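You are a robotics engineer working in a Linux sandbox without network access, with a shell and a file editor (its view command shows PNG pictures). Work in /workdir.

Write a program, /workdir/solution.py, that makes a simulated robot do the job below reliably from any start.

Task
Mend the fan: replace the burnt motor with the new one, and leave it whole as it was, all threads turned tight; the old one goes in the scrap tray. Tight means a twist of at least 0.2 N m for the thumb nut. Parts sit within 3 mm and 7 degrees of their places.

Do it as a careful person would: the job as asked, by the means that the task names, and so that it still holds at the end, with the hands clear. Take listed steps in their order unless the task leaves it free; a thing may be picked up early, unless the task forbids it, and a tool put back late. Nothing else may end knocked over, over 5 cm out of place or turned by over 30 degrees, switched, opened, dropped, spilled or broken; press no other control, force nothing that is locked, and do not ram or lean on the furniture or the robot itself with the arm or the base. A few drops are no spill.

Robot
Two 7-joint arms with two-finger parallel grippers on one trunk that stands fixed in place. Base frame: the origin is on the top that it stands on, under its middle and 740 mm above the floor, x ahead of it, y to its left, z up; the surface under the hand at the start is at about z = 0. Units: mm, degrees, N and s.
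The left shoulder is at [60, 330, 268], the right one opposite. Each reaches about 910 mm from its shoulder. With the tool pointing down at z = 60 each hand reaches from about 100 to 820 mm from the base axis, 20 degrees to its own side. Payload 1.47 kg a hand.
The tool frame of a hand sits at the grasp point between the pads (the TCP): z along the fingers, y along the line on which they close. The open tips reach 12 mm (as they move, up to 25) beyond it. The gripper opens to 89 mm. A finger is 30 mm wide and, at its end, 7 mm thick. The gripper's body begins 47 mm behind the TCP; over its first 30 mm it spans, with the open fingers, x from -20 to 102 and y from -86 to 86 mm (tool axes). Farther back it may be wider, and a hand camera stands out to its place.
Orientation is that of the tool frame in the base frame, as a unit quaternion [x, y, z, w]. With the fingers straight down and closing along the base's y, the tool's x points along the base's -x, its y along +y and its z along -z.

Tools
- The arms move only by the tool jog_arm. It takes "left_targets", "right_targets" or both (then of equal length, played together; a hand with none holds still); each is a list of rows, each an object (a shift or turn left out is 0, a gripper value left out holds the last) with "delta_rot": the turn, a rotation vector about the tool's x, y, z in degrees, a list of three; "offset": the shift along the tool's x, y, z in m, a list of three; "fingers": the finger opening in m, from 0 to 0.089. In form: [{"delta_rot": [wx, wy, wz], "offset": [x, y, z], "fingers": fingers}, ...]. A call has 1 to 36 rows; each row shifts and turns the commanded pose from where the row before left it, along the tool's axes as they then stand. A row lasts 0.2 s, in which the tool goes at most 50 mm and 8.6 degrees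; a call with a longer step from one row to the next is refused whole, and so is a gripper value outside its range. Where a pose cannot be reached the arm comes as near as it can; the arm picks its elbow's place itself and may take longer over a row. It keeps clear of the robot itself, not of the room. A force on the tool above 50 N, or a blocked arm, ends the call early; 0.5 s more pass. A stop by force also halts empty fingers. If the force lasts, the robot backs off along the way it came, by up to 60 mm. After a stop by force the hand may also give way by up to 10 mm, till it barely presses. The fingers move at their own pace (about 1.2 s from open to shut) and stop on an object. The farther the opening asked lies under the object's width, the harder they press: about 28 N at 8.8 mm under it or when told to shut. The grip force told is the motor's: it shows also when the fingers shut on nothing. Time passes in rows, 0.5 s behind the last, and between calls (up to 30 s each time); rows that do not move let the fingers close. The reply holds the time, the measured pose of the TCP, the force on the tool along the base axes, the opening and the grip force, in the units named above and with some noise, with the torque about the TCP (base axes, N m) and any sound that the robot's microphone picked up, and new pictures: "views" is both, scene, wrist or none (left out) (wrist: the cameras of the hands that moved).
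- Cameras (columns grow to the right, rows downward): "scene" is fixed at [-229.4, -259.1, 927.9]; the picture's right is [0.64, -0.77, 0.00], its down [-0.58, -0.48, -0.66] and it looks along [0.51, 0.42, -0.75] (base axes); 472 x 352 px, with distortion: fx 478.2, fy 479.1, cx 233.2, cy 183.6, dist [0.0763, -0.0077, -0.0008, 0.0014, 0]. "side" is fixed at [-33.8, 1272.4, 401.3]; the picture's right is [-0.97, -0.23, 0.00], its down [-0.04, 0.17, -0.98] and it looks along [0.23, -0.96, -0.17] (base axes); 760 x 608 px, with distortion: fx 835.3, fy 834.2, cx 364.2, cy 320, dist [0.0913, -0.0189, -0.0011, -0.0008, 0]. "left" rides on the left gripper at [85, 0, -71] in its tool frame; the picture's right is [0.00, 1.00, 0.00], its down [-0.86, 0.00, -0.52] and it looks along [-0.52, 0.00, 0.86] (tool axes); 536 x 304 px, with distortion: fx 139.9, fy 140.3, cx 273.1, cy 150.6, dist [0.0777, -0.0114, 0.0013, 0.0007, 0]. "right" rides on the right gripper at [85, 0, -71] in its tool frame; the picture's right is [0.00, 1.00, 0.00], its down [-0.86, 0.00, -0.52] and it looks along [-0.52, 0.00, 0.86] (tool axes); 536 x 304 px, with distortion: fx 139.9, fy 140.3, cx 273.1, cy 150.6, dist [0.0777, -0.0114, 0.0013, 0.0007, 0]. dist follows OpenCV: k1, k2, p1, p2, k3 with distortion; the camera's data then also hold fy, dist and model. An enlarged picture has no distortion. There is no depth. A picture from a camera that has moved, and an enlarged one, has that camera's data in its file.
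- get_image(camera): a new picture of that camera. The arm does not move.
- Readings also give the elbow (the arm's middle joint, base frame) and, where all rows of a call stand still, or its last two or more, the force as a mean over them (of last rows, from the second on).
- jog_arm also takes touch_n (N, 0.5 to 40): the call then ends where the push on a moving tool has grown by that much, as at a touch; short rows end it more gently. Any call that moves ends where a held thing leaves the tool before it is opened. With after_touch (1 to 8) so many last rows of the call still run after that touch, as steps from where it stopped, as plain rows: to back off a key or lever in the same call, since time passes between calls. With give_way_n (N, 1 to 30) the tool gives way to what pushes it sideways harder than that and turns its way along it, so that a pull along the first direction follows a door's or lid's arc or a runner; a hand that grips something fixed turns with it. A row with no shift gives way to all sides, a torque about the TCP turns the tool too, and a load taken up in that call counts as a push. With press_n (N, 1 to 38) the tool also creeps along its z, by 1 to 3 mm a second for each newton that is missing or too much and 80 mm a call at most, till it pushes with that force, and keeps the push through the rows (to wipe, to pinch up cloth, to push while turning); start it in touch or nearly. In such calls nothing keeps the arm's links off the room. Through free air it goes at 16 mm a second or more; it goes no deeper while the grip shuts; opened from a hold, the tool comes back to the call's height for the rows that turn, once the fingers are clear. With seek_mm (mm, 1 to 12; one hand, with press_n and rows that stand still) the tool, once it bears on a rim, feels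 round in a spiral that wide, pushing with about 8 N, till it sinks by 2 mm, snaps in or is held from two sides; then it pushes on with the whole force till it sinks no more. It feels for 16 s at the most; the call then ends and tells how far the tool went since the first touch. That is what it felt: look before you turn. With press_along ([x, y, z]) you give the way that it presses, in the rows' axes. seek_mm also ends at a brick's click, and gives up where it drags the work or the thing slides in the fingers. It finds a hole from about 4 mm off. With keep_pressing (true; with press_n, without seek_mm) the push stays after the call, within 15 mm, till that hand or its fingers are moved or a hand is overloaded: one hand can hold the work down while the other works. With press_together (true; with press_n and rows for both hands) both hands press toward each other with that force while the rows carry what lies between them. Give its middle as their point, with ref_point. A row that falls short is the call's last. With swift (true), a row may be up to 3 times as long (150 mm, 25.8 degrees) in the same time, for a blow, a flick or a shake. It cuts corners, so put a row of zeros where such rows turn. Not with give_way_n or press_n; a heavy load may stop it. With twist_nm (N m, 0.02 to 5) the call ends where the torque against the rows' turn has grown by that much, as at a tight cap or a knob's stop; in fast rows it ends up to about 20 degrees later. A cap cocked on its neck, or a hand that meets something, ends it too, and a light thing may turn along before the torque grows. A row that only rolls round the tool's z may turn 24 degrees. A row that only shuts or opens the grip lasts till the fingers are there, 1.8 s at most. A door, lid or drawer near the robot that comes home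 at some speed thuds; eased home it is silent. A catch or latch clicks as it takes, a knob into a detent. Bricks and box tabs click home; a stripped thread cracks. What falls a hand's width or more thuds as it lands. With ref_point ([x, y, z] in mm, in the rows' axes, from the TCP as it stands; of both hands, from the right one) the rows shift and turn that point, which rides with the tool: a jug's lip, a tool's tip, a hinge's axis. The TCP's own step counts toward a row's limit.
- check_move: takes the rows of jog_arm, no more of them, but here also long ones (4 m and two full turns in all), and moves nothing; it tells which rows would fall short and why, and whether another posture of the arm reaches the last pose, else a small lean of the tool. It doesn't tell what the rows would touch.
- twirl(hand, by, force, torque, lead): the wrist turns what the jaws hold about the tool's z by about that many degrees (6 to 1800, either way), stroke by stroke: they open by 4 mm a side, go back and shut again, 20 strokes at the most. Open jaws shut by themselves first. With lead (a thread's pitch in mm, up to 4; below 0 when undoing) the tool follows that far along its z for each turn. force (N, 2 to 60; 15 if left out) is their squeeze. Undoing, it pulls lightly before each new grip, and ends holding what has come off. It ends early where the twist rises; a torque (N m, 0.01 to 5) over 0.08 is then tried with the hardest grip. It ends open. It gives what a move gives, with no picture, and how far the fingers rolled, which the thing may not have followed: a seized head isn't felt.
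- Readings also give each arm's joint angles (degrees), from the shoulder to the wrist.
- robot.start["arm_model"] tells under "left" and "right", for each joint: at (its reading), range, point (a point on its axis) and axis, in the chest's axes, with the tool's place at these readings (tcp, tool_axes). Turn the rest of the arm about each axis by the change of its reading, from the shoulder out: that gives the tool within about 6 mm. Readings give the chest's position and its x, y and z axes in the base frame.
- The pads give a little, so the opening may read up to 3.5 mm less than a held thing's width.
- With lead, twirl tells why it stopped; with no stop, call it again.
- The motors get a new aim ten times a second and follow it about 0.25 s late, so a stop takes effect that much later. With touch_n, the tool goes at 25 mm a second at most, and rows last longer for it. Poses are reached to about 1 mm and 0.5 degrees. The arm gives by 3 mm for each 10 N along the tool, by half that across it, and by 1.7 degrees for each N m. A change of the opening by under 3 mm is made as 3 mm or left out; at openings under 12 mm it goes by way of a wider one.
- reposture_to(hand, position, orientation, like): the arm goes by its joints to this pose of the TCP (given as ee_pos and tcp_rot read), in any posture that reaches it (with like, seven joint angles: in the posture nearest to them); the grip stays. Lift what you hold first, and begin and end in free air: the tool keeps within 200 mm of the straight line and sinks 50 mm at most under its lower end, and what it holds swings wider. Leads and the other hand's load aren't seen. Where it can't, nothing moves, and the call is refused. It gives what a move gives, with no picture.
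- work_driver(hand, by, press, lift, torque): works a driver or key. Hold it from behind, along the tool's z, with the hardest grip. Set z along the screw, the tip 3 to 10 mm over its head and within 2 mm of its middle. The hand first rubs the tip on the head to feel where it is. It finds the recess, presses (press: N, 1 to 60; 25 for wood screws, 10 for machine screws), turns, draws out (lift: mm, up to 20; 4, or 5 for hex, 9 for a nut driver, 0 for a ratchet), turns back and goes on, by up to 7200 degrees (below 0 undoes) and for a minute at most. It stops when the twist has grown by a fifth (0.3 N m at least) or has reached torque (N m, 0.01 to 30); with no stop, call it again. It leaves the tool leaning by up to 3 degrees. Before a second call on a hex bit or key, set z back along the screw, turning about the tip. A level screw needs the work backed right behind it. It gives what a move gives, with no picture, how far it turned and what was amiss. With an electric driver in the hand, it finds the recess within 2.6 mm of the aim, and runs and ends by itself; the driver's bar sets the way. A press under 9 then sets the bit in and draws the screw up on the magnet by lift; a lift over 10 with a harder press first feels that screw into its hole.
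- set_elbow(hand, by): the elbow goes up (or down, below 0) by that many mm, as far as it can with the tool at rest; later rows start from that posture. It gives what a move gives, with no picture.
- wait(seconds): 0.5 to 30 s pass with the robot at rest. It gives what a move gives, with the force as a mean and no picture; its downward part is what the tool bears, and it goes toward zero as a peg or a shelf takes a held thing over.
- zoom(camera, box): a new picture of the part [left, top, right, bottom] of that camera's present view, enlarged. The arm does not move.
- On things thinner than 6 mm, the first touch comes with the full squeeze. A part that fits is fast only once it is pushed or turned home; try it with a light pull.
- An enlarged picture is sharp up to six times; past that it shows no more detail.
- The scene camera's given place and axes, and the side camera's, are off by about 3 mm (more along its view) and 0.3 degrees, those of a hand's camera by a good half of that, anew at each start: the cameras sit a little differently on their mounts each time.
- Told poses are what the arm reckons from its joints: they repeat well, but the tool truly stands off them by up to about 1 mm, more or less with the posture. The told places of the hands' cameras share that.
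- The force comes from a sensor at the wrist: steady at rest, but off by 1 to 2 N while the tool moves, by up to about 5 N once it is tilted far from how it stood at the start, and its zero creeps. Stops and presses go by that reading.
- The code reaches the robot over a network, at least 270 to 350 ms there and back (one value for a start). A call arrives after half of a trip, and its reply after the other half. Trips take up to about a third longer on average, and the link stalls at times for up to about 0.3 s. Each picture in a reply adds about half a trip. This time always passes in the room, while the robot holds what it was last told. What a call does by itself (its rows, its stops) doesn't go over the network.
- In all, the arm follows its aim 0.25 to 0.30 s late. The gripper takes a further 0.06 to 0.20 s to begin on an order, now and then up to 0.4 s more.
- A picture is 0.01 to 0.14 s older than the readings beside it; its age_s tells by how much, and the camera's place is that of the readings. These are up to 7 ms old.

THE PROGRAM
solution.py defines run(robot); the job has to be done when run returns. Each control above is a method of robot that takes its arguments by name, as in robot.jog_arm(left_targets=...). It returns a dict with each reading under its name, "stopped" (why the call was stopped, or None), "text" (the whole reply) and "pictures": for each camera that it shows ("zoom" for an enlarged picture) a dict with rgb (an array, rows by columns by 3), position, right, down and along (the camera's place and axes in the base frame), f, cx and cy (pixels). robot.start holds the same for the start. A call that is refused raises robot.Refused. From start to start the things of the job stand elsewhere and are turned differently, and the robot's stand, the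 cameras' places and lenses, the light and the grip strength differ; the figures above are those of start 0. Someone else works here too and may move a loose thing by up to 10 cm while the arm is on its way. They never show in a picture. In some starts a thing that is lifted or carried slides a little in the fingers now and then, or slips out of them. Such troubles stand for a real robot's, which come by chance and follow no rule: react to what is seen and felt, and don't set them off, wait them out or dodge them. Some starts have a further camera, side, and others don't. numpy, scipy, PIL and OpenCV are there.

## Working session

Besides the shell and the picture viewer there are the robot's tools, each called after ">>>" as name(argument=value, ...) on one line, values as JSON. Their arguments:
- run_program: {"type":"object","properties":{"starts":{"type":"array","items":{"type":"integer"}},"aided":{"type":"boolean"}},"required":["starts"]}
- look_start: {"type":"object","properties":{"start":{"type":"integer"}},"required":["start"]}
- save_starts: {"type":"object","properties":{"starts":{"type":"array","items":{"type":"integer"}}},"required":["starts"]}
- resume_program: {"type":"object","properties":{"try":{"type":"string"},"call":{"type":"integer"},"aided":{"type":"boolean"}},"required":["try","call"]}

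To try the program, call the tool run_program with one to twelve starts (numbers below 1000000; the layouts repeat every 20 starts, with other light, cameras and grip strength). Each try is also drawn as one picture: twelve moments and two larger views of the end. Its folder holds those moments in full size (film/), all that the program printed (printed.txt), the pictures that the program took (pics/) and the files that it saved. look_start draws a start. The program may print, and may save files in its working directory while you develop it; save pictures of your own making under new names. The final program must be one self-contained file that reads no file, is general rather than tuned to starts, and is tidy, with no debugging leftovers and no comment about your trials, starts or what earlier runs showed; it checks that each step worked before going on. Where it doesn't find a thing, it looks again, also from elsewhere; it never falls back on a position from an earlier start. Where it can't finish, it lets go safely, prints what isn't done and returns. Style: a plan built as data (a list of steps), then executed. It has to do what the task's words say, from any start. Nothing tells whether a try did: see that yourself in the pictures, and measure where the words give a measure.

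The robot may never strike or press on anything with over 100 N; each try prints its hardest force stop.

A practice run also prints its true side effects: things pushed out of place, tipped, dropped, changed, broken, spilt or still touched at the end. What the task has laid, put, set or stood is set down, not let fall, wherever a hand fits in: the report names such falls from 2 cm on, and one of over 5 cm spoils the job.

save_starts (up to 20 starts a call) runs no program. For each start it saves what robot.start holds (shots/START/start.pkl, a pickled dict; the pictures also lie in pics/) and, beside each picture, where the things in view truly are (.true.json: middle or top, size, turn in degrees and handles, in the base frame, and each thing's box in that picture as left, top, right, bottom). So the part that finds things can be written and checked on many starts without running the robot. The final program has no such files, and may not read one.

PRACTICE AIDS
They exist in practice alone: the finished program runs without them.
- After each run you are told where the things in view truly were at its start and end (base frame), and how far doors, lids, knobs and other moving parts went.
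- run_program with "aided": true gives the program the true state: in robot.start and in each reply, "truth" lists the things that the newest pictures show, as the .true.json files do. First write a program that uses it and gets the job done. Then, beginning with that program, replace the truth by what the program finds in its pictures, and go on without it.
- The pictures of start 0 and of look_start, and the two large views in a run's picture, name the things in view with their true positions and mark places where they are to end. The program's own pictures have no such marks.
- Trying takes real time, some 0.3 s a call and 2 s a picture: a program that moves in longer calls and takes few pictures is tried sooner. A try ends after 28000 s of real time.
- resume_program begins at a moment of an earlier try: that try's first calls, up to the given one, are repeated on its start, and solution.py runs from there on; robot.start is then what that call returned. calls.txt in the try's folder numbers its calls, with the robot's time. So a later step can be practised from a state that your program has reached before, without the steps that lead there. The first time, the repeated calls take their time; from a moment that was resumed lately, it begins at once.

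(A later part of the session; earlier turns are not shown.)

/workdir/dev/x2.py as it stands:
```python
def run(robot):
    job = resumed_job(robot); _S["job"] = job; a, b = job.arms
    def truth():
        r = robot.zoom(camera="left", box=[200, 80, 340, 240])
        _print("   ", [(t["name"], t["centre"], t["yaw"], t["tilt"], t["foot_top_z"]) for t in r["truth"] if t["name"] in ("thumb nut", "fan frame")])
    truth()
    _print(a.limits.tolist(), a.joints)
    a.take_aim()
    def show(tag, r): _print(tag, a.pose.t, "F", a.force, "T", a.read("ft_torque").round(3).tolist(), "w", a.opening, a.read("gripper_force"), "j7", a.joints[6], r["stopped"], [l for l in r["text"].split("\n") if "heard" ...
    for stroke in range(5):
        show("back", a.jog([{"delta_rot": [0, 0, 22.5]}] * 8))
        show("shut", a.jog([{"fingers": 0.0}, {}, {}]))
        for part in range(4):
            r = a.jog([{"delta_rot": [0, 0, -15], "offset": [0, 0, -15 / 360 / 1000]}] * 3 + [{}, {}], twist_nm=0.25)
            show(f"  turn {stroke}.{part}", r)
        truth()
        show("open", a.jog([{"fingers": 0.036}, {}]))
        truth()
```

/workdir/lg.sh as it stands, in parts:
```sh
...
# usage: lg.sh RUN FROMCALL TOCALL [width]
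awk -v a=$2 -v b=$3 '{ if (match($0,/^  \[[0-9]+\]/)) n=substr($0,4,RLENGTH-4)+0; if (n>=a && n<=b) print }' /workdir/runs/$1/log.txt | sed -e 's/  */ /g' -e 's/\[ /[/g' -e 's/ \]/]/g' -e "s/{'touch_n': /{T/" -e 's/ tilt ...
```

```bash
cd /workdir && cat dev/x2.py | tail -n +10; cut -c1-220 runs/025_start18/printed.txt | head -70
```

```text
    for stroke in range(5):
        show("back", a.jog([{"delta_rot": [0, 0, 22.5]}] * 8))
        show("shut", a.jog([{"fingers": 0.0}, {}, {}]))
        for part in range(4):
            r = a.jog([{"delta_rot": [0, 0, -15], "offset": [0, 0, -15 / 360 / 1000]}] * 3 + [{}, {}], twist_nm=0.25)
            show(f"  turn {stroke}.{part}", r)
        truth()
        show("open", a.jog([{"fingers": 0.036}, {}]))
        truth()
    [('thumb nut', [179.0, 65.0, 60.0], -90.0, 0, [52.0, 69.0]), ('thumb nut', [179.0, -43.0, 65.0], -136.0, 0, [57.0, 74.0]), ('fan frame', [179.0, 11.0, 53.0], -90.0, 0, [0.0, 106.0])]
[[-175.0, 175.0], [-116.0, 118.0], [-175.0, 175.0], [-3.0, 181.0], [-175.0, 175.0], [-95.0, 178.0], [-175.0, 175.0]] [ 37.9  -0.8  34.4 143.5   0.9  37.5 151.5]
back [178.6 -43.9  88.7] F [ 0.5  0.  -0.2] T [0.0, 0.07, 0.01] w 36.0 0.1 j7 -28.2 None []
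shut [178.9 -43.9  87.8] F [-0.3 -0.1 -0.5] T [0.01, 0.05, 0.01] w 23.6 27.9 j7 -27.9 None []
  turn 0.0 [179.1 -43.9  87.9] F [ 0.4  0.1 -0.5] T [0.01, 0.04, 0.02] w 23.6 27.6 j7 16.3 None []
  turn 0.1 [179.2 -43.7  88.1] F [ 0.4  0.9 -0.5] T [-0.1, 0.02, 0.03] w 23.6 27.8 j7 61.3 None []
  turn 0.2 [179.1 -43.5  88.2] F [-0.1  0.2 -0.3] T [0.0, 0.04, 0.03] w 23.6 28.0 j7 106.5 None []
  turn 0.3 [179.  -43.5  88.3] F [ 0.3  0.3 -0.6] T [-0.03, 0.05, 0.02] w 23.6 28.1 j7 151.6 None []
    [('thumb nut', [179.0, 64.0, 60.0], -90.0, 0, [52.0, 69.0]), ('thumb nut', [179.0, -44.0, 66.0], 44.0, 0, [57.0, 74.0]), ('fan frame', [179.0, 10.0, 53.0], -90.0, 0, [0.0, 106.0])]
open [179.  -43.5  88.3] F [ 0.4  0.  -0.9] T [0.01, 0.06, -0.01] w 36.0 0.1 j7 151.6 None []
    [('thumb nut', [179.0, 64.0, 60.0], -90.0, 0, [52.0, 69.0]), ('thumb nut', [179.0, -44.0, 66.0], 44.0, 0, [57.0, 74.0]), ('fan frame', [179.0, 10.0, 53.0], -90.0, 0, [0.0, 106.0])]
back [178.9 -43.9  88. ] F [ 0.4 -0.1 -0.6] T [0.01, 0.05, 0.0] w 36.0 0.0 j7 -28.5 None []
shut [178.9 -43.9  87.8] F [ 0.5 -0.1 -0.5] T [0.02, 0.07, 0.0] w 23.6 28.2 j7 -28.3 None []
  turn 1.0 [179.1 -43.8  88. ] F [ 0.4  0.2 -0.7] T [-0.01, 0.04, 0.03] w 23.6 27.9 j7 16.1 None []
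  turn 1.1 [179.2 -43.7  88.1] F [ 0.3  0.5 -0.7] T [-0.06, 0.06, 0.02] w 23.6 28.2 j7 61.5 None []
  turn 1.2 [179.2 -43.6  88.2] F [ 0.   1.2 -0.4] T [-0.18, -0.14, 0.03] w 23.6 28.5 j7 106.1 None []
  turn 1.3 [179.  -43.5  88.3] F [ 0.2  0.1 -0.6] T [0.01, 0.05, 0.03] w 23.6 28.3 j7 151.5 None []
    [('thumb nut', [179.0, 64.0, 60.0], -90.0, 0, [52.0, 69.0]), ('thumb nut', [179.0, -44.0, 66.0], -136.0, 0, [58.0, 75.0]), ('fan frame', [179.0, 10.0, 53.0], -90.0, 0, [0.0, 106.0])]
open [179.  -43.5  88.3] F [ 0.2  0.4 -0.9] T [-0.05, 0.03, 0.0] w 36.0 0.1 j7 151.5 None []
    [('thumb nut', [179.0, 64.0, 60.0], -90.0, 0, [52.0, 69.0]), ('thumb nut', [179.0, -44.0, 66.0], -136.0, 0, [58.0, 75.0]), ('fan frame', [179.0, 10.0, 53.0], -90.0, 0, [0.0, 106.0])]
back [178.3 -43.9  87.9] F [ 0.4  0.3 -0.5] T [-0.04, 0.05, 0.01] w 36.0 0.1 j7 -28.5 None []
shut [178.6 -43.9  88. ] F [ 0.   0.1 -0.4] T [-0.02, -0.03, 0.0] w 23.6 27.8 j7 -28.4 None []
  turn 2.0 [178.8 -43.8  88.2] F [ 0.4  0.  -0.5] T [-0.02, 0.06, 0.03] w 23.6 28.0 j7 16.3 None []
  turn 2.1 [178.7 -44.   88.2] F [ 0.1  0.3 -0.6] T [-0.01, 0.03, 0.01] w 23.6 27.5 j7 61.5 None []
  turn 2.2 [178.7 -44.   88.3] F [ 0.4  0.1 -0.2] T [-0.01, 0.04, 0.01] w 23.6 28.3 j7 106.8 None []
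  turn 2.3 [178.8 -43.8  88.3] F [ 0.3  0.  -0.6] T [0.0, 0.05, 0.01] w 23.6 27.6 j7 151.4 None []
    [('thumb nut', [179.0, 65.0, 60.0], -90.0, 0, [52.0, 69.0]), ('thumb nut', [179.0, -44.0, 66.0], 44.0, 1, [58.0, 75.0]), ('fan frame', [179.0, 11.0, 53.0], -90.0, 0, [0.0, 106.0])]
open [178.8 -43.9  88.2] F [ 0.1 -0.1 -0.7] T [0.03, 0.01, 0.0] w 36.0 0.1 j7 151.3 None []
    [('thumb nut', [179.0, 65.0, 60.0], -90.0, 0, [52.0, 69.0]), ('thumb nut', [179.0, -44.0, 66.0], 44.0, 0, [58.0, 75.0]), ('fan frame', [179.0, 11.0, 53.0], -90.0, 0, [0.0, 106.0])]
back [178.7 -44.   88. ] F [ 0.2  0.4 -0.9] T [-0.06, 0.03, 0.0] w 36.0 0.1 j7 -28.4 None []
shut [179.1 -44.   88. ] F [ 0.   0.4 -0.8] T [-0.01, 0.04, 0.0] w 23.6 28.1 j7 -28.2 None []
  turn 3.0 [179.2 -43.8  88. ] F [ 0.1 -0.1 -0.5] T [0.0, 0.06, 0.01] w 23.6 27.9 j7 16.5 None []
  turn 3.1 [178.9 -43.7  88. ] F [ 0.2  0.3 -0.7] T [-0.06, 0.06, 0.01] w 23.6 27.8 j7 61.5 None []
  turn 3.2 [178.9 -43.7  88.1] F [ 0.5  0.2 -0.6] T [-0.01, 0.06, 0.0] w 23.6 27.8 j7 106.4 None []
  turn 3.3 [179.  -43.6  88.1] F [ 0.4  0.3 -0.3] T [-0.02, 0.03, 0.0] w 23.6 28.0 j7 151.4 None []
    [('thumb nut', [179.0, 64.0, 60.0], -90.0, 0, [52.0, 69.0]), ('thumb nut', [179.0, -43.0, 66.0], -136.0, 1, [58.0, 75.0]), ('fan frame', [179.0, 10.0, 53.0], -90.0, 0, [0.0, 106.0])]
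open [178.9 -43.7  88. ] F [ 0.4  0.2 -0.8] T [-0.03, 0.06, 0.01] w 36.0 0.0 j7 151.3 None []
    [('thumb nut', [179.0, 64.0, 60.0], -90.0, 0, [52.0, 69.0]), ('thumb nut', [179.0, -44.0, 66.0], -136.0, 0, [58.0, 75.0]), ('fan frame', [179.0, 10.0, 53.0], -90.0, 0, [0.0, 106.0])]
back [178.9 -44.1  88.6] F [ 0.   0.1 -0.3] T [-0.01, 0.01, 0.0] w 36.0 0.0 j7 -27.9 None []
shut [178.7 -43.6  88.2] F [ 0.2  0.2 -0.6] T [0.0, 0.03, 0.01] w 23.6 28.0 j7 -27.8 None []
  turn 4.0 [178.5 -43.6  88.2] F [ 0.1  0.2 -0.5] T [-0.04, 0.02, 0.01] w 23.6 27.5 j7 16.8 None []
  turn 4.1 [178.9 -44.   88.2] F [ 0.3  0.2 -0.7] T [-0.02, 0.03, 0.01] w 23.6 28.2 j7 61.6 None []
  turn 4.2 [179.  -44.   88.3] F [ 0.3  0.1 -0.6] T [0.0, 0.02, 0.01] w 23.6 27.6 j7 106.6 None []
  turn 4.3 [178.8 -44.   88.3] F [ 0.1  0.1 -0.4] T [-0.04, 0.01, 0.01] w 23.6 27.7 j7 151.6 None []
    [('thumb nut', [179.0, 64.0, 60.0], -90.0, 0, [52.0, 69.0]), ('thumb nut', [179.0, -43.0, 66.0], 44.0, 1, [58.0, 75.0]), ('fan frame', [179.0, 10.0, 53.0], -90.0, 0, [0.0, 106.0])]
open [178.9 -43.9  88.2] F [ 0.1  0.2 -0.6] T [-0.03, 0.01, 0.01] w 36.0 0.1 j7 151.6 None []
    [('thumb nut', [179.0, 64.0, 60.0], -90.0, 0, [52.0, 69.0]), ('thumb nut', [179.0, -43.0, 66.0], 44.0, 0, [58.0, 75.0]), ('fan frame', [179.0, 10.0, 53.0], -90.0, 0, [0.0, 106.0])]
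```

```bash
cd /workdir && cat dev/x3.py | tail -n +10; cut -c1-200 runs/026_start18/printed.txt | head -130; cut -c1-200 runs/027_start18/printed.txt
```

```text
    return truth, show, turn
def run(robot):
    job = resumed_job(robot); _S["job"] = job; a, b = job.arms
    truth, show, turn = helpers(robot, job, a, ("thumb nut", "fan frame"))
    for k in range(2):
        show("twirl", a.twirl(by=-360, force=30, lead=-1.0)); truth()
        if a.opening < 30: break
    if a.opening < 30:
        show("down", a.jog([{"offset": [0, 0, .001]}] * 12, touch_n=3)); truth()
    else:
        show("back", a.jog([{"delta_rot": [0, 0, 22.5]}] * 4))
        show("shut", a.jog([{"fingers": 0.0}, {}, {}]))
        for k in range(3): show("t", turn(-10, 2, twist_nm=0.2)); truth()
    a.jog([{"fingers": 0.036}, {}]); truth()
    j7 = a.joints[6]; n = int(abs(j7 - 90) / 20) + 1
    show("back", a.jog([{"delta_rot": [0, 0, (j7 - 90) / n]}] * n))
    for stroke in range(14):
        a.jog([{"fingers": 0.0}, {}])
        if stroke < 11:
            r = turn(180, 15, twist_nm=0.1); show(f"stroke {stroke}", r)
            if r["stopped"]: break
        else:
            for k in range(18):
                r = turn(10, 2); show(f"  slow {stroke}.{k}", r)
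                if abs(a.read("ft_torque")[2]) > 0.1: break
            if abs(a.read("ft_torque")[2]) > 0.1: break
        a.jog([{"fingers": 0.036}] + [{"delta_rot": [0, 0, -22.5]}] * 8)
        if stroke % 3 == 0: truth()
    truth()
    for k in range(8): show("tight", turn(2, 1))
    truth()
    a.jog([{"fingers": 0.036}, {}]); a.jog([{"fingers": 0.0}, {}])
    for k in range(12): show("undo", turn(-2, 1))
    truth()
twirl [179.  -44.4  89.2] F [ 0.1  0.3 -0.9] Tz 0.0 w 36.0 j7 151.0  ['fingers rolled: -360.0']
     [('thumb nut', [179.0, 65.0, 60.0], -90.0, 0, 52.0), ('thumb nut', [179.0, -43.0, 66.0], -136.0, 0, 58.0), ('fan frame', [179.0, 11.0, 53.0], -90.0, 0, 0.0)]
twirl [178.9 -43.5  94.3] F [ 0.2  0.2 -1.2] Tz 0.0 w 23.6 j7 151.0 it has come off its thread and is still held ['fingers rolled: -180.0']
     [('thumb nut', [179.0, 64.0, 60.0], -90.0, 0, 52.0), ('thumb nut', [179.0, -44.0, 72.0], 44.0, 0, 63.0), ('fan frame', [179.0, 10.0, 53.0], -90.0, 0, 0.0)]
down [178.5 -43.5  88.6] F [-0.2 -0.3 -0.6] Tz 0.0 w 23.6 j7 152.0 stopped in row 7 (left hand): the force on the tool changed by as much as was asked; the c []
     [('thumb nut', [179.0, 64.0, 60.0], -90.0, 0, 52.0), ('thumb nut', [179.0, -44.0, 66.0], 44.0, 0, 58.0), ('fan frame', [179.0, 10.0, 53.0], -90.0, 0, 0.0)]
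     [('thumb nut', [179.0, 64.0, 60.0], -90.0, 0, 52.0), ('thumb nut', [179.0, -44.0, 66.0], 44.0, 0, 58.0), ('fan frame', [179.0, 10.0, 53.0], -90.0, 0, 0.0)]
back [178.6 -43.7  89.1] F [ 0.3 -0.3 -0.5] Tz 0.0 w 36.0 j7 90.0  []
stroke 0 [178.4 -43.6  88.5] F [-0.1  0.1 -0.5] Tz -0.02 w 24.8 j7 -90.0  []
     [('thumb nut', [179.0, 64.0, 60.0], -90.0, 0, 52.0), ('thumb nut', [179.0, -44.0, 66.0], -135.0, 0, 57.0), ('fan frame', [179.0, 10.0, 53.0], -90.0, 0, 0.0)]
stroke 1 [178.7 -43.3  88.5] F [-0.4 -1.6 -0.7] Tz 0.01 w 24.8 j7 -90.0  []
stroke 2 [179.  -43.2  88.3] F [ 1.  -1.7 -3.3] Tz -0.02 w 24.8 j7 -90.0  []
stroke 3 [178.7 -43.3  88.5] F [ 0.7 -0.5 -0.5] Tz -0.01 w 24.5 j7 -90.0  []
     [('thumb nut', [179.0, 65.0, 60.0], -90.0, 0, 52.0), ('thumb nut', [179.0, -43.0, 64.0], 46.0, 0, 56.0), ('fan frame', [179.0, 11.0, 53.0], -90.0, 0, 0.0)]
stroke 4 [179.  -43.   88.3] F [ 0.9 -1.7 -0.2] Tz 0.01 w 24.5 j7 -90.0  []
stroke 5 [179.3 -43.1  88.4] F [ 2.3  1.7 -0.4] Tz 0.01 w 24.5 j7 -90.0  []
stroke 6 [178.9 -43.1  88.6] F [ 0.5  0.1 -0.3] Tz -0.01 w 24.5 j7 -90.0  []
     [('thumb nut', [179.0, 65.0, 60.0], -90.0, 0, 52.0), ('thumb nut', [179.0, -43.0, 63.0], -132.0, 0, 54.0), ('fan frame', [179.0, 11.0, 53.0], -90.0, 0, 0.0)]
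stroke 7 [178.8 -43.2  88.6] F [ 0.  -0.1 -0.6] Tz -0.01 w 24.5 j7 -90.0  []
stroke 8 [179.3 -43.2  88.5] F [ 2.1  1.8 -0.7] Tz 0.03 w 24.5 j7 -89.0  []
stroke 9 [178.9 -43.   88.2] F [ 1.  -1.8 -3.3] Tz -0.02 w 24.5 j7 -90.0  []
     [('thumb nut', [179.0, 65.0, 60.0], -90.0, 0, 52.0), ('thumb nut', [179.0, -43.0, 61.0], 49.0, 0, 53.0), ('fan frame', [179.0, 11.0, 53.0], -90.0, 0, 0.0)]
stroke 10 [178.8 -43.2  88.3] F [ 0.8 -1.9 -1.2] Tz -0.02 w 24.5 j7 -90.0  []
  slow 11.0 [178.7 -43.2  88.6] F [ 0.1  0.  -0.4] Tz -0.02 w 24.5 j7 81.0  []
  slow 11.1 [178.7 -43.2  88.6] F [ 0.1 -0.3 -0.3] Tz 0.0 w 24.5 j7 70.0  []
  slow 11.2 [178.8 -43.2  88.6] F [ 0.  -0.1 -0.5] Tz -0.01 w 24.5 j7 60.0  []
  slow 11.3 [178.8 -43.3  88.6] F [-0.2 -0.3 -0.4] Tz -0.01 w 24.5 j7 50.0  []
  slow 11.4 [178.8 -43.3  88.5] F [-0.6 -0.3 -0.3] Tz 0.01 w 24.5 j7 40.0  []
  slow 11.5 [178.8 -43.3  88.5] F [-0.3  0.  -0.3] Tz 0.0 w 24.5 j7 30.0  []
  slow 11.6 [178.7 -43.5  88.5] F [-0.1 -0.3 -0.5] Tz 0.0 w 24.5 j7 21.0  []
  slow 11.7 [178.7 -43.5  88.5] F [ 0.4  0.  -0.3] Tz -0.01 w 24.5 j7 10.0  []
  slow 11.8 [178.7 -43.5  88.5] F [ 0.2 -1.  -0.5] Tz 0.0 w 24.5 j7 0.0  []
  slow 11.9 [178.6 -43.2  88.5] F [-0.2 -0.5 -0.8] Tz 0.0 w 23.9 j7 -10.0  []
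  slow 11.10 [178.4 -43.1  88.7] F [ 0.6 -1.2 -3.8] Tz -0.01 w 23.9 j7 -20.0  []
  slow 11.11 [179.3 -43.5  88.7] F [-1.3  0.3 -3.8] Tz 0.02 w 23.9 j7 -30.0  []
  slow 11.12 [179.2 -43.5  88.7] F [-0.1 -0.9 -4.4] Tz -0.01 w 23.9 j7 -40.0  []
  slow 11.13 [179.2 -43.4  88.7] F [ 0.  -0.8 -4.1] Tz 0.01 w 23.9 j7 -50.0  []
  slow 11.14 [179.2 -43.4  88.6] F [ 0.2 -0.8 -4.4] Tz -0.01 w 23.9 j7 -60.0  []
  slow 11.15 [179.2 -43.4  88.6] F [ 0.4 -1.  -3.9] Tz -0.01 w 23.9 j7 -70.0  []
  slow 11.16 [179.1 -43.4  88.6] F [ 0.4 -1.2 -4.3] Tz 0.0 w 23.9 j7 -79.0  []
  slow 11.17 [179.  -43.3  88.6] F [ 0.4 -1.4 -4.4] Tz 0.03 w 23.9 j7 -89.0  []
  slow 12.0 [179.2 -43.3  89. ] F [-0.3  0.6  0.2] Tz 0.08 w 23.9 j7 81.0  []
  slow 12.1 [179.4 -43.3  89. ] F [ 0.2 -0.2 -0.7] Tz 0.28 w 23.9 j7 71.0  []
     [('thumb nut', [179.0, 65.0, 60.0], -90.0, 0, 52.0), ('thumb nut', [179.0, -43.0, 60.0], 37.0, 0, 52.0), ('fan frame', [179.0, 11.0, 53.0], -90.0, 0, 0.0)]
tight [179.2 -43.4  89. ] F [-0.5  0.  -0.3] Tz 0.27 w 23.9 j7 69.0  []
tight [179.3 -43.4  89. ] F [-0.1 -0.3 -0.6] Tz 0.31 w 23.9 j7 67.0  []
tight [179.4 -43.4  89. ] F [ 0.  -0.2 -0.7] Tz 0.3 w 23.9 j7 65.0  []
tight [179.4 -43.5  89. ] F [1.5 2.1 0.3] Tz 0.26 w 24.5 j7 63.0  []
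tight [179.1 -43.5  89. ] F [-0.6  0.  -0.6] Tz 0.31 w 24.5 j7 61.0  []
tight [179.4 -43.5  89. ] F [ 0.1 -0.5 -0.5] Tz 0.22 w 24.5 j7 59.0  []
tight [179.4 -43.5  88.9] F [-0.1 -0.6 -0.6] Tz 0.23 w 24.8 j7 57.0  []
tight [179.5 -43.6  88.9] F [ 0.1 -0.2 -0.3] Tz 0.18 w 24.8 j7 55.0  []
     [('thumb nut', [179.0, 65.0, 60.0], -90.0, 0, 52.0), ('thumb nut', [179.0, -43.0, 60.0], 30.0, 0, 52.0), ('fan frame', [179.0, 11.0, 53.0], -90.0, 0, 0.0)]
undo [179.4 -43.6  88.9] F [ 0.1  0.1 -0.5] Tz -0.02 w 24.8 j7 56.0  []
undo [179.4 -43.5  88.9] F [ 0.   0.  -0.7] Tz -0.06 w 24.5 j7 58.0  []
undo [179.4 -43.5  88.9] F [-0.1  0.3  0.3] Tz 0.02 w 24.5 j7 60.0  []
undo [179.3 -43.5  88.9] F [0.  0.1 0.1] Tz -0.02 w 23.9 j7 62.0  []
undo [179.2 -43.5  88.9] F [-0.1  0.   0.1] Tz -0.08 w 23.9 j7 64.0  []
undo [179.2 -43.4  88.9] F [ 0.1  0.1 -0.5] Tz -0.15 w 23.6 j7 66.0  []
undo [179.1 -43.4  88.9] F [-0.2  0.5  0.2] Tz -0.27 w 23.9 j7 68.0  []
undo [179.  -43.4  88.9] F [ 0.3 -0.5 -0.5] Tz -0.18 w 23.9 j7 70.0  []
undo [179.  -43.4  88.9] F [ 0.  -0.3 -0.2] Tz -0.16 w 23.9 j7 72.0  []
undo [179.  -43.4  88.9] F [ 0.1 -0.1 -0.3] Tz -0.18 w 23.9 j7 74.0  []
undo [179.  -43.4  88.9] F [ 0.3 -0.4 -0.7] Tz -0.09 w 23.9 j7 76.0  []
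undo [179.  -43.4  88.9] F [ 0.5 -0.8 -0.7] Tz -0.2 w 23.9 j7 78.0  []
     [('thumb nut', [179.0, 65.0, 60.0], -90.0, 0, 52.0), ('thumb nut', [179.0, -43.0, 60.0], 40.0, 0, 52.0), ('fan frame', [179.0, 11.0, 53.0], -90.0, 0, 0.0)]
ax0 36x0.04 [-0.16  0.23  0.3 ] [ 0.01  0.16 -0.09] []
ax0 36x0.14 [3.52 0.39 0.12] [0. 0. 0.] []
ax0 36x-0.04 [-0.1   0.02 -0.  ] [0. 0. 0.] []
ax0 36x-0.14 [-3.49 -0.19 -0.22] [ 0.16 -0.01  0.  ] []
ax0 10 calls x0.3 [ 2.12 -0.08 -0.19] [-0.16  0.01 -0.  ] [0.1, 0.0, 0.0, 0.8, 0.7, 0.7, 2.2, 2.1, 2.1]
ax0 5 calls x-0.6 [-2.52 -0.46  0.39] [0. 0. 0.] [0.0, 0.0, 1.6, 1.5]
ax1 36x0.04 [0.12 0.08 0.  ] [0. 0. 0.] []
ax1 36x0.14 [-0.32  3.31 -0.11] [0. 0. 0.] []
ax1 36x-0.04 [0. 0. 0.] [0. 0. 0.] []
ax1 36x-0.14 [ 0.11 -3.37  0.51] [ 0.16 -0.01  0.  ] []
ax1 10 calls x0.3 [ 0.04  3.03 -1.02] [-0.16  0.01 -0.  ] [0.1, 0.9, 0.9, 0.9, 2.6, 2.5, 2.5, 2.5, 3.2]
ax1 5 calls x-0.6 [ 0.28 -3.    0.01] [ 0.16 -0.01  0.  ] [0.0, 0.6, 0.5, 2.2]
ax2 36x0.04 [-0.1   0.02 -0.1 ] [-0.16  0.01 -0.  ] []
ax2 36x0.14 [-0.01  0.11  4.4 ] [ 0.16 -0.01  0.  ] []
ax2 36x-0.04 [0. 0. 0.] [-0.16  0.01 -0.  ] []
ax2 36x-0.14 [ 0.09 -0.23 -4.2 ] [0. 0. 0.] []
ax2 10 calls x0.3 [ 0.16 -0.12  3.2 ] [0. 0. 0.] [0.1, 0.1, 1.4, 1.3, 1.3, 2.4, 2.3, 2.3, 2.3]
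ax2 5 calls x-0.6 [-0.2   1.04 -3.  ] [-0.01 -0.16  0.  ] [0.8, 0.8, 2.0, 1.9]
roll+lead [-0.1  -0.48  2.9 ] [ -0.07   0.08 119.74] []
roll-lead [ 0.25 -0.48 -2.3 ] [  -0.03   -0.34 -119.97] []
roll+lead .5 once [-0.38 -0.43  1.9 ] [  0.12   0.23 120.23] [0.1, 0.3, 0.6, 1.6]
roll-lead .5 once twist [ 0.29 -0.26 -2.5 ] [   0.24   -0.07 -119.99] [0.5, 1.1, 1.3, 2.1]
zero calls [-0.02 -0.1   0.  ] [-0.    0.    0.16] [0.1, 0.1, 0.1, 0.0, 0.1, 0.1, 0.1]
up-down [ 0.42 -0.48  0.31] [0.09 0.07 0.  ] [59.7, 0.3, 59.8, 0.2, 60.4, 0.5, 59.9]
```

```bash
cd /workdir && ls runs/021_start0 | head -40; cat runs/021_start0/printed.txt | tail; grep -n "twir" runs/021_start0/log.txt | cut -c1-260; grep "^==" runs/021_start0/log.txt
```

```text
calls.txt
film
film.png
fits.pkl
log.txt
pics
printed.txt
solution.py
state_0009.pkl
state_0040.pkl
state_0079.pkl
state_0084.pkl
state_0106.pkl
state_0109.pkl
state_0133.pkl
state_0157.pkl
state_0179.pkl
state_0201.pkl
state_0222.pkl
state_0256.pkl
state_0349.pkl
state_0372.pkl
state_0409.pkl
state_0445.pkl
state_0469.pkl
state_0504.pkl
state_0507.pkl
Beginning a step again: reposture_to was refused: it found no way there; nothing moved
the new motor does not sit in its place
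Beginning a step again: the grommet does not go into its place
Beginning a step again: the frame has been moved
The fan is mended.
140:  [117] t=292 r twir {'by': -1800, 'force': 30, 'lead': -1.0} p=[179.9  56.9  84.5] y-140 l0.4 F=[ 0.  -0.4  0.1] w=37.2 g=0.0 j=[  42    2   31  142   -2   36 -146]  fingers rolled: -821.0 | strokes: 7
141:  [118] t=354 r twir {'by': -1800, 'force': 30, 'lead': -1.0} p=[180.2  56.5  86. ] y-129 l0.6 F=[-0.1 -0.2 -0.2] w=35.9 g=0.1 j=[  36    2   36  141   -1   37 -158]  fingers rolled: -730.0 | strokes: 5
142:  [119] t=432 r twir {'by': -1800, 'force': 30, 'lead': -1.0} p=[179.8  57.3  88.6] y-139 l1.0 F=[-0.1  0.  -0.2] w=35.9 g=0.0 j=[  33    2   40  140   -2   39 -146]  fingers rolled: -890.0 | strokes: 6
143:  [120] t=450 r twir {'by': -1800, 'force': 30, 'lead': -1.0} p=[179.5  56.5  93.5] y-130 l1.1 F=[-0.2  0.  -0.6] w=23.7 g=28.3 j=[  33    1   40  140   -2   40 -156] it has come off its thread and is still held fingers rolled: -190.0 | strokes: 2 | stoppe
160:  [140] t=551 r twir {'by': -1800, 'force': 30, 'lead': -1.0} p=[179.3 164.6  85.7] y-90 l0.6 F=[ 0.1 -0.3 -0.2] w=37.2 g=0.1 j=[  23   32   58  117  -36   50 -169]  fingers rolled: -930.0 | strokes: 6
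161:  [141] t=614 r twir {'by': -1800, 'force': 30, 'lead': -1.0} p=[178.9 164.2  87.8] y-90 l0.5 F=[-0.1  0.   0.1] w=37.2 g=0.0 j=[  20   36   62  116  -40   53 -166]  fingers rolled: -720.0 | strokes: 5
162:  [142] t=686 r twir {'by': -1800, 'force': 30, 'lead': -1.0} p=[178.1 164.2  91.2] y169 l0.7 F=[-0.1  0.  -0.2] w=35.9 g=0.0 j=[ 33  25  46 117 -24  48 -76]  fingers rolled: -621.0 | strokes: 6
163:  [143] t=726 r twir {'by': -1800, 'force': 30, 'lead': -1.0} p=[178.2 163.5  96.6] y-90 l0.9 F=[ 0.  -0.3 -0.5] w=23.9 g=28.3 j=[  18   36   65  115  -40   56 -166] it has come off its thread and is still held fingers rolled: -282.0 | strokes: 6 | stopped
414:  [402] t=1267 r twir {'by': 1800, 'force': 30, 'lead': 1.0, 'torque': 0.3} p=[176.4  56.1  84.6] y-81 l3.2 F=[-0.1 -0.2 -0.3] w=37.2 g=0.0 j=[ 48   4  25 139  -2  41 156]  fingers rolled: 1040.0 | strokes: 7
415:  [403] t=1331 r twir {'by': 1800, 'force': 30, 'lead': 1.0, 'torque': 0.3} p=[176.2  55.3  81.9] y-81 l3.2 F=[-0.1  0.  -0.2] w=36.9 g=0.0 j=[ 44   4  29 139  -2  41 156]  fingers rolled: 900.0 | strokes: 6
416:  [404] t=1369 r twir {'by': 1800, 'force': 30, 'lead': 1.0, 'torque': 0.3} p=[176.2  54.9  79. ] y67 l3.2 F=[ 0.1  0.2 -0.2] w=36.9 g=0.0 j=[ 36   5  37 139  -4  40   8] the twist at the wrist rose to the torque asked for fingers rolled: 252.0 | strokes: 
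452:  [439] t=1486 r twir {'by': 1800, 'force': 30, 'lead': 1.0, 'torque': 0.3} p=[193.  162.9  86.3] y-89 l2.9 F=[-0.2  0.  -0.3] w=35.9 g=0.0 j=[ 73  20   2 115   0  48 164]  fingers rolled: 1040.0 | strokes: 7
453:  [440] t=1550 r twir {'by': 1800, 'force': 30, 'lead': 1.0, 'torque': 0.3} p=[192.6 162.8  82.7] y-79 l2.9 F=[ 0.   0.1 -0.5] w=35.9 g=0.1 j=[ 69  20   6 116  -1  47 155]  fingers rolled: 890.0 | strokes: 6
454:  [441] t=1589 r twir {'by': 1800, 'force': 30, 'lead': 1.0, 'torque': 0.3} p=[192.6 162.4  81.6] y72 l2.9 F=[ 0.   0.  -0.8] w=35.9 g=0.0 j=[ 46  23  30 115 -14  48  12] the twist at the wrist rose to the torque asked for fingers rolled: 258.0 | strokes: 
== survey ['leaflet', 'tray', 'frame', 'new motor'] call 0 real 0 cpu 1
== calibrate ['frame'] call 9 real 20 cpu 2
== take_off ['guard'] call 40 real 78 cpu 5
== note_yaw ['wheel'] call 79 real 234 cpu 11
== take_off ['wheel'] call 84 real 248 cpu 12
== note_layout ['burnt motor', 'bridge', 'first nut', 'second nut'] call 106 real 295 cpu 12
== unscrew ['first nut'] call 109 real 301 cpu 13
== unscrew ['second nut'] call 133 real 786 cpu 14
== take_off ['bridge'] call 157 real 1265 cpu 15
== take_off ['grommet'] call 179 real 1320 cpu 16
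== scrap ['burnt motor'] call 201 real 1371 cpu 17
== put_in ['new motor'] call 222 real 1426 cpu 21
== put_in ['grommet'] call 256 real 1498 cpu 23
== put_in ['bridge'] call 349 real 1776 cpu 27
== screw_on ['first nut'] call 372 real 1824 cpu 29
== screw_on ['second nut'] call 409 real 2155 cpu 31
== put_in ['wheel'] call 445 real 2508 cpu 33
== snap_on ['guard'] call 469 real 2552 cpu 34
== clear_hands [] call 504 real 2631 cpu 37
```

```bash
cd /workdir && for s in 0 1 2 5 9 14 16 17 18 19; do echo "--- $s"; grep -h "twir" runs/021_start$s/log.txt | sed -e 's/  */ /g' -e "s/'force': 30, //" | cut -c1-250; done
```

```text
--- 0
 [117] t=292 r twir {'by': -1800, 'lead': -1.0} p=[179.9 56.9 84.5] y-140 l0.4 F=[ 0. -0.4 0.1] w=37.2 g=0.0 j=[ 42 2 31 142 -2 36 -146] fingers rolled: -821.0 | strokes: 7
 [118] t=354 r twir {'by': -1800, 'lead': -1.0} p=[180.2 56.5 86. ] y-129 l0.6 F=[-0.1 -0.2 -0.2] w=35.9 g=0.1 j=[ 36 2 36 141 -1 37 -158] fingers rolled: -730.0 | strokes: 5
 [119] t=432 r twir {'by': -1800, 'lead': -1.0} p=[179.8 57.3 88.6] y-139 l1.0 F=[-0.1 0. -0.2] w=35.9 g=0.0 j=[ 33 2 40 140 -2 39 -146] fingers rolled: -890.0 | strokes: 6
 [120] t=450 r twir {'by': -1800, 'lead': -1.0} p=[179.5 56.5 93.5] y-130 l1.1 F=[-0.2 0. -0.6] w=23.7 g=28.3 j=[ 33 1 40 140 -2 40 -156] it has come off its thread and is still held fingers rolled: -190.0 | strokes: 2 | stopped: it has come off its 
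 [140] t=551 r twir {'by': -1800, 'lead': -1.0} p=[179.3 164.6 85.7] y-90 l0.6 F=[ 0.1 -0.3 -0.2] w=37.2 g=0.1 j=[ 23 32 58 117 -36 50 -169] fingers rolled: -930.0 | strokes: 6
 [141] t=614 r twir {'by': -1800, 'lead': -1.0} p=[178.9 164.2 87.8] y-90 l0.5 F=[-0.1 0. 0.1] w=37.2 g=0.0 j=[ 20 36 62 116 -40 53 -166] fingers rolled: -720.0 | strokes: 5
 [142] t=686 r twir {'by': -1800, 'lead': -1.0} p=[178.1 164.2 91.2] y169 l0.7 F=[-0.1 0. -0.2] w=35.9 g=0.0 j=[ 33 25 46 117 -24 48 -76] fingers rolled: -621.0 | strokes: 6
 [143] t=726 r twir {'by': -1800, 'lead': -1.0} p=[178.2 163.5 96.6] y-90 l0.9 F=[ 0. -0.3 -0.5] w=23.9 g=28.3 j=[ 18 36 65 115 -40 56 -166] it has come off its thread and is still held fingers rolled: -282.0 | strokes: 6 | stopped: it has come off i
 [402] t=1267 r twir {'by': 1800, 'lead': 1.0, 'torque': 0.3} p=[176.4 56.1 84.6] y-81 l3.2 F=[-0.1 -0.2 -0.3] w=37.2 g=0.0 j=[ 48 4 25 139 -2 41 156] fingers rolled: 1040.0 | strokes: 7
 [403] t=1331 r twir {'by': 1800, 'lead': 1.0, 'torque': 0.3} p=[176.2 55.3 81.9] y-81 l3.2 F=[-0.1 0. -0.2] w=36.9 g=0.0 j=[ 44 4 29 139 -2 41 156] fingers rolled: 900.0 | strokes: 6
 [404] t=1369 r twir {'by': 1800, 'lead': 1.0, 'torque': 0.3} p=[176.2 54.9 79. ] y67 l3.2 F=[ 0.1 0.2 -0.2] w=36.9 g=0.0 j=[ 36 5 37 139 -4 40 8] the twist at the wrist rose to the torque asked for fingers rolled: 252.0 | strokes: 4 | stopped: the t
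 [439] t=1486 r twir {'by': 1800, 'lead': 1.0, 'torque': 0.3} p=[193. 162.9 86.3] y-89 l2.9 F=[-0.2 0. -0.3] w=35.9 g=0.0 j=[ 73 20 2 115 0 48 164] fingers rolled: 1040.0 | strokes: 7
 [440] t=1550 r twir {'by': 1800, 'lead': 1.0, 'torque': 0.3} p=[192.6 162.8 82.7] y-79 l2.9 F=[ 0. 0.1 -0.5] w=35.9 g=0.1 j=[ 69 20 6 116 -1 47 155] fingers rolled: 890.0 | strokes: 6
 [441] t=1589 r twir {'by': 1800, 'lead': 1.0, 'torque': 0.3} p=[192.6 162.4 81.6] y72 l2.9 F=[ 0. 0. -0.8] w=35.9 g=0.0 j=[ 46 23 30 115 -14 48 12] the twist at the wrist rose to the torque asked for fingers rolled: 258.0 | strokes: 4 | stopped: the
--- 1
--- 2
 [106] t=260 l twir {'by': -1800, 'lead': -1.0} p=[180.3 -45. 85.5] y80 l0.7 F=[0.1 0.1 0.8] w=37.2 g=0.2 j=[ 46 0 27 143 0 38 152] fingers rolled: -861.0 | strokes: 7
 [107] t=338 l twir {'by': -1800, 'lead': -1.0} p=[179.9 -44.3 88. ] y80 l0.7 F=[-0.3 0.3 0.6] w=35.9 g=0.0 j=[ 38 -1 34 144 2 36 150] fingers rolled: -900.0 | strokes: 6
 [108] t=383 l twir {'by': -1800, 'lead': -1.0} p=[179.9 -43.7 93.8] y79 l0.5 F=[-0.2 0.4 0.1] w=23.6 g=28.4 j=[ 35 -2 37 144 2 37 150] it has come off its thread and is still held fingers rolled: -540.0 | strokes: 4 | stopped: it has come off its th
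 [128] t=477 l twir {'by': -1800, 'lead': -1.0} p=[179.8 62.9 84.8] y130 l0.4 F=[-0.4 0.2 0. ] w=37.2 g=0.0 j=[ 18 -30 53 162 36 43 170] fingers rolled: -790.0 | strokes: 5
 [129] t=553 l twir {'by': -1800, 'lead': -1.0} p=[178.1 63.1 87.4] y130 l0.5 F=[-0.3 0.2 0.4] w=37.2 g=0.1 j=[ 13 -34 59 161 40 47 166] fingers rolled: -900.0 | strokes: 6
 [130] t=617 l twir {'by': -1800, 'lead': -1.0} p=[179.1 63.9 89.3] y130 l0.3 F=[-0.1 0.1 0.6] w=35.9 g=0.1 j=[ 12 -35 59 160 42 48 165] fingers rolled: -720.0 | strokes: 5
 [131] t=688 l twir {'by': -1800, 'lead': -1.0} p=[176.7 60. 91.1] y129 l0.1 F=[-0.2 -0.1 0.6] w=36.9 g=0.1 j=[ 13 -35 59 160 42 48 165] fingers rolled: -721.0 | strokes: 6
 [132] t=745 l twir {'by': -1800, 'lead': -1.0} p=[176.8 60.3 97.6] y139 l0.5 F=[ 0.1 -0.3 0.1] w=24.9 g=28.3 j=[ 8 -41 62 159 46 54 170] it has come off its thread and is still held fingers rolled: -551.0 | strokes: 6 | stopped: it has come off its 
--- 5
--- 9
 [101] t=246 l twir {'by': -1800, 'lead': -1.0} p=[179. 8.8 84.4] y90 l0.3 F=[ 0.5 0.3 -0.2] w=37.2 g=0.1 j=[ 29 -12 42 153 14 36 149] fingers rolled: -870.0 | strokes: 6
 [102] t=309 l twir {'by': -1800, 'lead': -1.0} p=[178.9 8.8 86.5] y130 l0.8 F=[ 0.6 0.1 -0.4] w=35.9 g=0.2 j=[ 6 -23 67 153 34 41 175] fingers rolled: -760.0 | strokes: 5
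 [103] t=355 l twir {'by': -1800, 'lead': -1.0} p=[177.4 9.2 95.2] y131 l1.1 F=[ 0.2 0.1 -1.1] w=23.7 g=27.8 j=[ 4 -28 68 152 38 45 172] it has come off its thread and is still held fingers rolled: -540.0 | strokes: 4 | stopped: it has come off its t
 [127] t=473 r twir {'by': -1800, 'lead': -1.0} p=[180.2 117.8 85.2] y-120 l0.6 F=[ 0. -0.4 0.2] w=37.2 g=0.1 j=[ 24 18 52 129 -21 42 -150] fingers rolled: -901.0 | strokes: 7
 [128] t=548 r twir {'by': -1800, 'lead': -1.0} p=[180.1 117. 89.3] y-89 l0.9 F=[ 0.2 -0.3 -0.1] w=35.9 g=0.1 j=[ 12 25 65 127 -30 46 -174] fingers rolled: -930.0 | strokes: 6
 [129] t=580 r twir {'by': -1800, 'lead': -1.0} p=[180.9 117.4 95.7] y-89 l0.7 F=[ 0.1 -0.1 -0.5] w=23.7 g=28.0 j=[ 6 31 72 126 -38 51 -169] it has come off its thread and is still held fingers rolled: -360.0 | strokes: 3 | stopped: it has come off i
 [601] t=1424 l twir {'by': 1800, 'lead': 1.0, 'torque': 0.3} p=[179.5 10.7 85.1] y129 l0.8 F=[ 1.4 0.2 -0.4] w=38.0 g=0.1 j=[ 64 -10 5 155 2 35 -163] fingers rolled: 1160.0 | strokes: 7
 [602] t=1488 l twir {'by': 1800, 'lead': 1.0, 'torque': 0.3} p=[178.6 10.4 82.9] y139 l0.4 F=[ 1.5 0.3 -0.5] w=38.0 g=0.1 j=[ 58 -9 12 154 4 35 -154] fingers rolled: 890.0 | strokes: 6
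 [603] t=1515 l twir {'by': 1800, 'lead': 1.0, 'torque': 0.3} p=[178.6 11.1 82.3] y-151 l0.5 F=[ 1.6 0.1 -0.6] w=38.0 g=0.1 j=[ 50 -10 20 154 6 35 -87] the twist at the wrist rose to the torque asked for fingers rolled: 154.0 | strokes: 3 | stopped: 
--- 14
--- 16
 [100] t=252 r twir {'by': -1800, 'lead': -1.0} p=[179.7 57.4 85. ] y-130 l0.4 F=[0.1 0.1 0. ] w=37.2 g=0.1 j=[ 42 2 31 142 -1 36 -156] fingers rolled: -831.0 | strokes: 7
 [101] t=328 r twir {'by': -1800, 'lead': -1.0} p=[179.1 57.5 87.5] y-131 l0.6 F=[0. 0.4 0.1] w=36.0 g=0.2 j=[ 35 2 38 141 -2 38 -155] fingers rolled: -900.0 | strokes: 6
 [102] t=374 r twir {'by': -1800, 'lead': -1.0} p=[179.6 58.2 94. ] y-131 l0.8 F=[-0.1 0.4 -0.5] w=23.6 g=27.8 j=[ 33 1 40 140 -2 39 -154] it has come off its thread and is still held fingers rolled: -540.0 | strokes: 4 | stopped: it has come off its
 [122] t=473 r twir {'by': -1800, 'lead': -1.0} p=[179.5 165. 85.3] y-90 l1.1 F=[0.3 0.3 0. ] w=37.2 g=0.0 j=[ 22 33 58 117 -36 50 -169] fingers rolled: -930.0 | strokes: 6
 [123] t=536 r twir {'by': -1800, 'lead': -1.0} p=[179.2 164.6 87.1] y-90 l0.8 F=[0. 0.4 0. ] w=37.2 g=0.1 j=[ 19 36 63 116 -40 53 -167] fingers rolled: -720.0 | strokes: 5
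 [124] t=582 r twir {'by': -1800, 'lead': -1.0} p=[178.9 165.1 93.7] y-90 l0.3 F=[ 0. 0.5 -0.7] w=23.6 g=28.5 j=[ 18 36 64 116 -41 55 -166] it has come off its thread and is still held fingers rolled: -540.0 | strokes: 4 | stopped: it has come off it
--- 17
 [97] t=231 l twir {'by': -1800, 'lead': -1.0} p=[180.5 -42.4 84.8] y81 l0.4 F=[-0.5 0.2 -0.4] w=37.1 g=0.0 j=[ 45 0 27 144 0 37 153] fingers rolled: -861.0 | strokes: 7
 [98] t=306 l twir {'by': -1800, 'lead': -1.0} p=[181.3 -42.8 86.8] y81 l0.7 F=[-0.2 -0.8 -0.3] w=36.0 g=0.1 j=[ 38 -1 34 144 2 37 151] fingers rolled: -900.0 | strokes: 6
 [99] t=377 l twir {'by': -1800, 'lead': -1.0} p=[181. -42.9 88.4] y-77 l1.2 F=[-0.6 0.2 -0.1] w=36.7 g=0.1 j=[ 37 -1 35 144 3 38 -7] fingers rolled: -622.0 | strokes: 6
 [100] t=427 l twir {'by': -1800, 'lead': -1.0} p=[180.8 -42.1 94.4] y83 l1.4 F=[-0.4 -0.2 -0.3] w=24.8 g=28.0 j=[ 34 -2 37 144 5 38 151] it has come off its thread and is still held fingers rolled: -580.0 | strokes: 6 | stopped: it has come off its 
 [120] t=520 l twir {'by': -1800, 'lead': -1.0} p=[179.2 65.6 85.1] y130 l1.1 F=[-0.4 -0.5 -0.9] w=37.1 g=0.0 j=[ 18 -30 52 162 37 44 168] fingers rolled: -790.0 | strokes: 5
 [121] t=583 l twir {'by': -1800, 'lead': -1.0} p=[179.7 65.7 87.1] y130 l0.4 F=[-0.2 -0.5 -1.2] w=37.1 g=0.0 j=[ 14 -34 57 161 40 46 166] fingers rolled: -720.0 | strokes: 5
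 [122] t=643 l twir {'by': -1800, 'lead': -1.0} p=[179.4 64.2 94.3] y130 l0.4 F=[-0.4 -1. -1.3] w=23.8 g=27.7 j=[ 13 -37 58 160 42 49 166] it has come off its thread and is still held fingers rolled: -720.0 | strokes: 5 | stopped: it has come off its
--- 18
 [99] t=242 l twir {'by': -1800, 'lead': -1.0} p=[180.2 -43. 85.4] y80 l0.7 F=[ 0. 0. -0.5] w=37.2 g=0.1 j=[ 46 0 26 143 0 38 152] fingers rolled: -861.0 | strokes: 7
 [100] t=318 l twir {'by': -1800, 'lead': -1.0} p=[178.9 -44. 88.2] y80 l0.4 F=[ 0.4 0.2 -0.8] w=36.0 g=0.0 j=[ 38 -1 34 144 1 38 152] fingers rolled: -900.0 | strokes: 6
 [101] t=390 l twir {'by': -1800, 'lead': -1.0} p=[180.1 -44.6 89.7] y-62 l0.5 F=[ 0.2 0.1 -0.5] w=36.0 g=0.2 j=[ 37 -1 35 143 1 38 9] fingers rolled: -639.0 | strokes: 6
 [102] t=426 l twir {'by': -1800, 'lead': -1.0} p=[179.9 -43.8 89.5] y-79 l0.5 F=[ 0.1 0.1 -0.2] w=36.9 g=0.0 j=[ 37 -1 35 143 1 38 -8] it turns too hard, or the strokes slip, at about 0.45 N m fingers rolled: -144.0 | strokes: 5 | stopped: it turns 
 [111] t=481 l twir {'by': -1800, 'lead': -1.0} p=[178.5 -36.6 89. ] y79 l0.5 F=[ 0. -0.3 -1.2] w=23.9 g=28.1 j=[ 52 -2 20 145 2 38 150] it has come off its thread and is still held fingers rolled: -381.0 | strokes: 4 | stopped: it has come off its t
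 [135] t=598 l twir {'by': -1800, 'lead': -1.0} p=[139.1 57.4 86.4] y130 l0.9 F=[ 0.1 0. -0.5] w=37.2 g=0.1 j=[ 21 -38 59 162 46 48 170] fingers rolled: -950.0 | strokes: 6
 [136] t=675 l twir {'by': -1800, 'lead': -1.0} p=[138.6 57. 88.6] y130 l0.7 F=[-0.1 -0.3 -0.4] w=36.0 g=0.1 j=[ 19 -41 62 162 47 51 170] fingers rolled: -900.0 | strokes: 6
 [137] t=722 l twir {'by': -1800, 'lead': -1.0} p=[137.1 57.3 95.8] y130 l0.6 F=[-0.5 0.1 -0.6] w=23.6 g=28.2 j=[ 19 -43 61 161 46 54 170] it has come off its thread and is still held fingers rolled: -540.0 | strokes: 4 | stopped: it has come off its
--- 19
 [109] t=275 l twir {'by': -1800, 'lead': -1.0} p=[180.1 -94.5 85.1] y81 l0.5 F=[-0.3 0.3 -0.4] w=37.1 g=0.0 j=[ 60 8 14 133 -2 39 156] fingers rolled: -861.0 | strokes: 7
 [110] t=350 l twir {'by': -1800, 'lead': -1.0} p=[179.5 -95.7 87. ] y81 l0.6 F=[-0.4 0.7 -0.3] w=36.0 g=0.0 j=[ 54 8 20 134 -4 38 158] fingers rolled: -900.0 | strokes: 6
 [111] t=396 l twir {'by': -1800, 'lead': -1.0} p=[179.5 -94.8 93.3] y81 l0.6 F=[-0.3 1.5 -0.2] w=23.7 g=28.4 j=[ 53 7 22 134 -4 39 158] it has come off its thread and is still held fingers rolled: -540.0 | strokes: 4 | stopped: it has come off its t
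```

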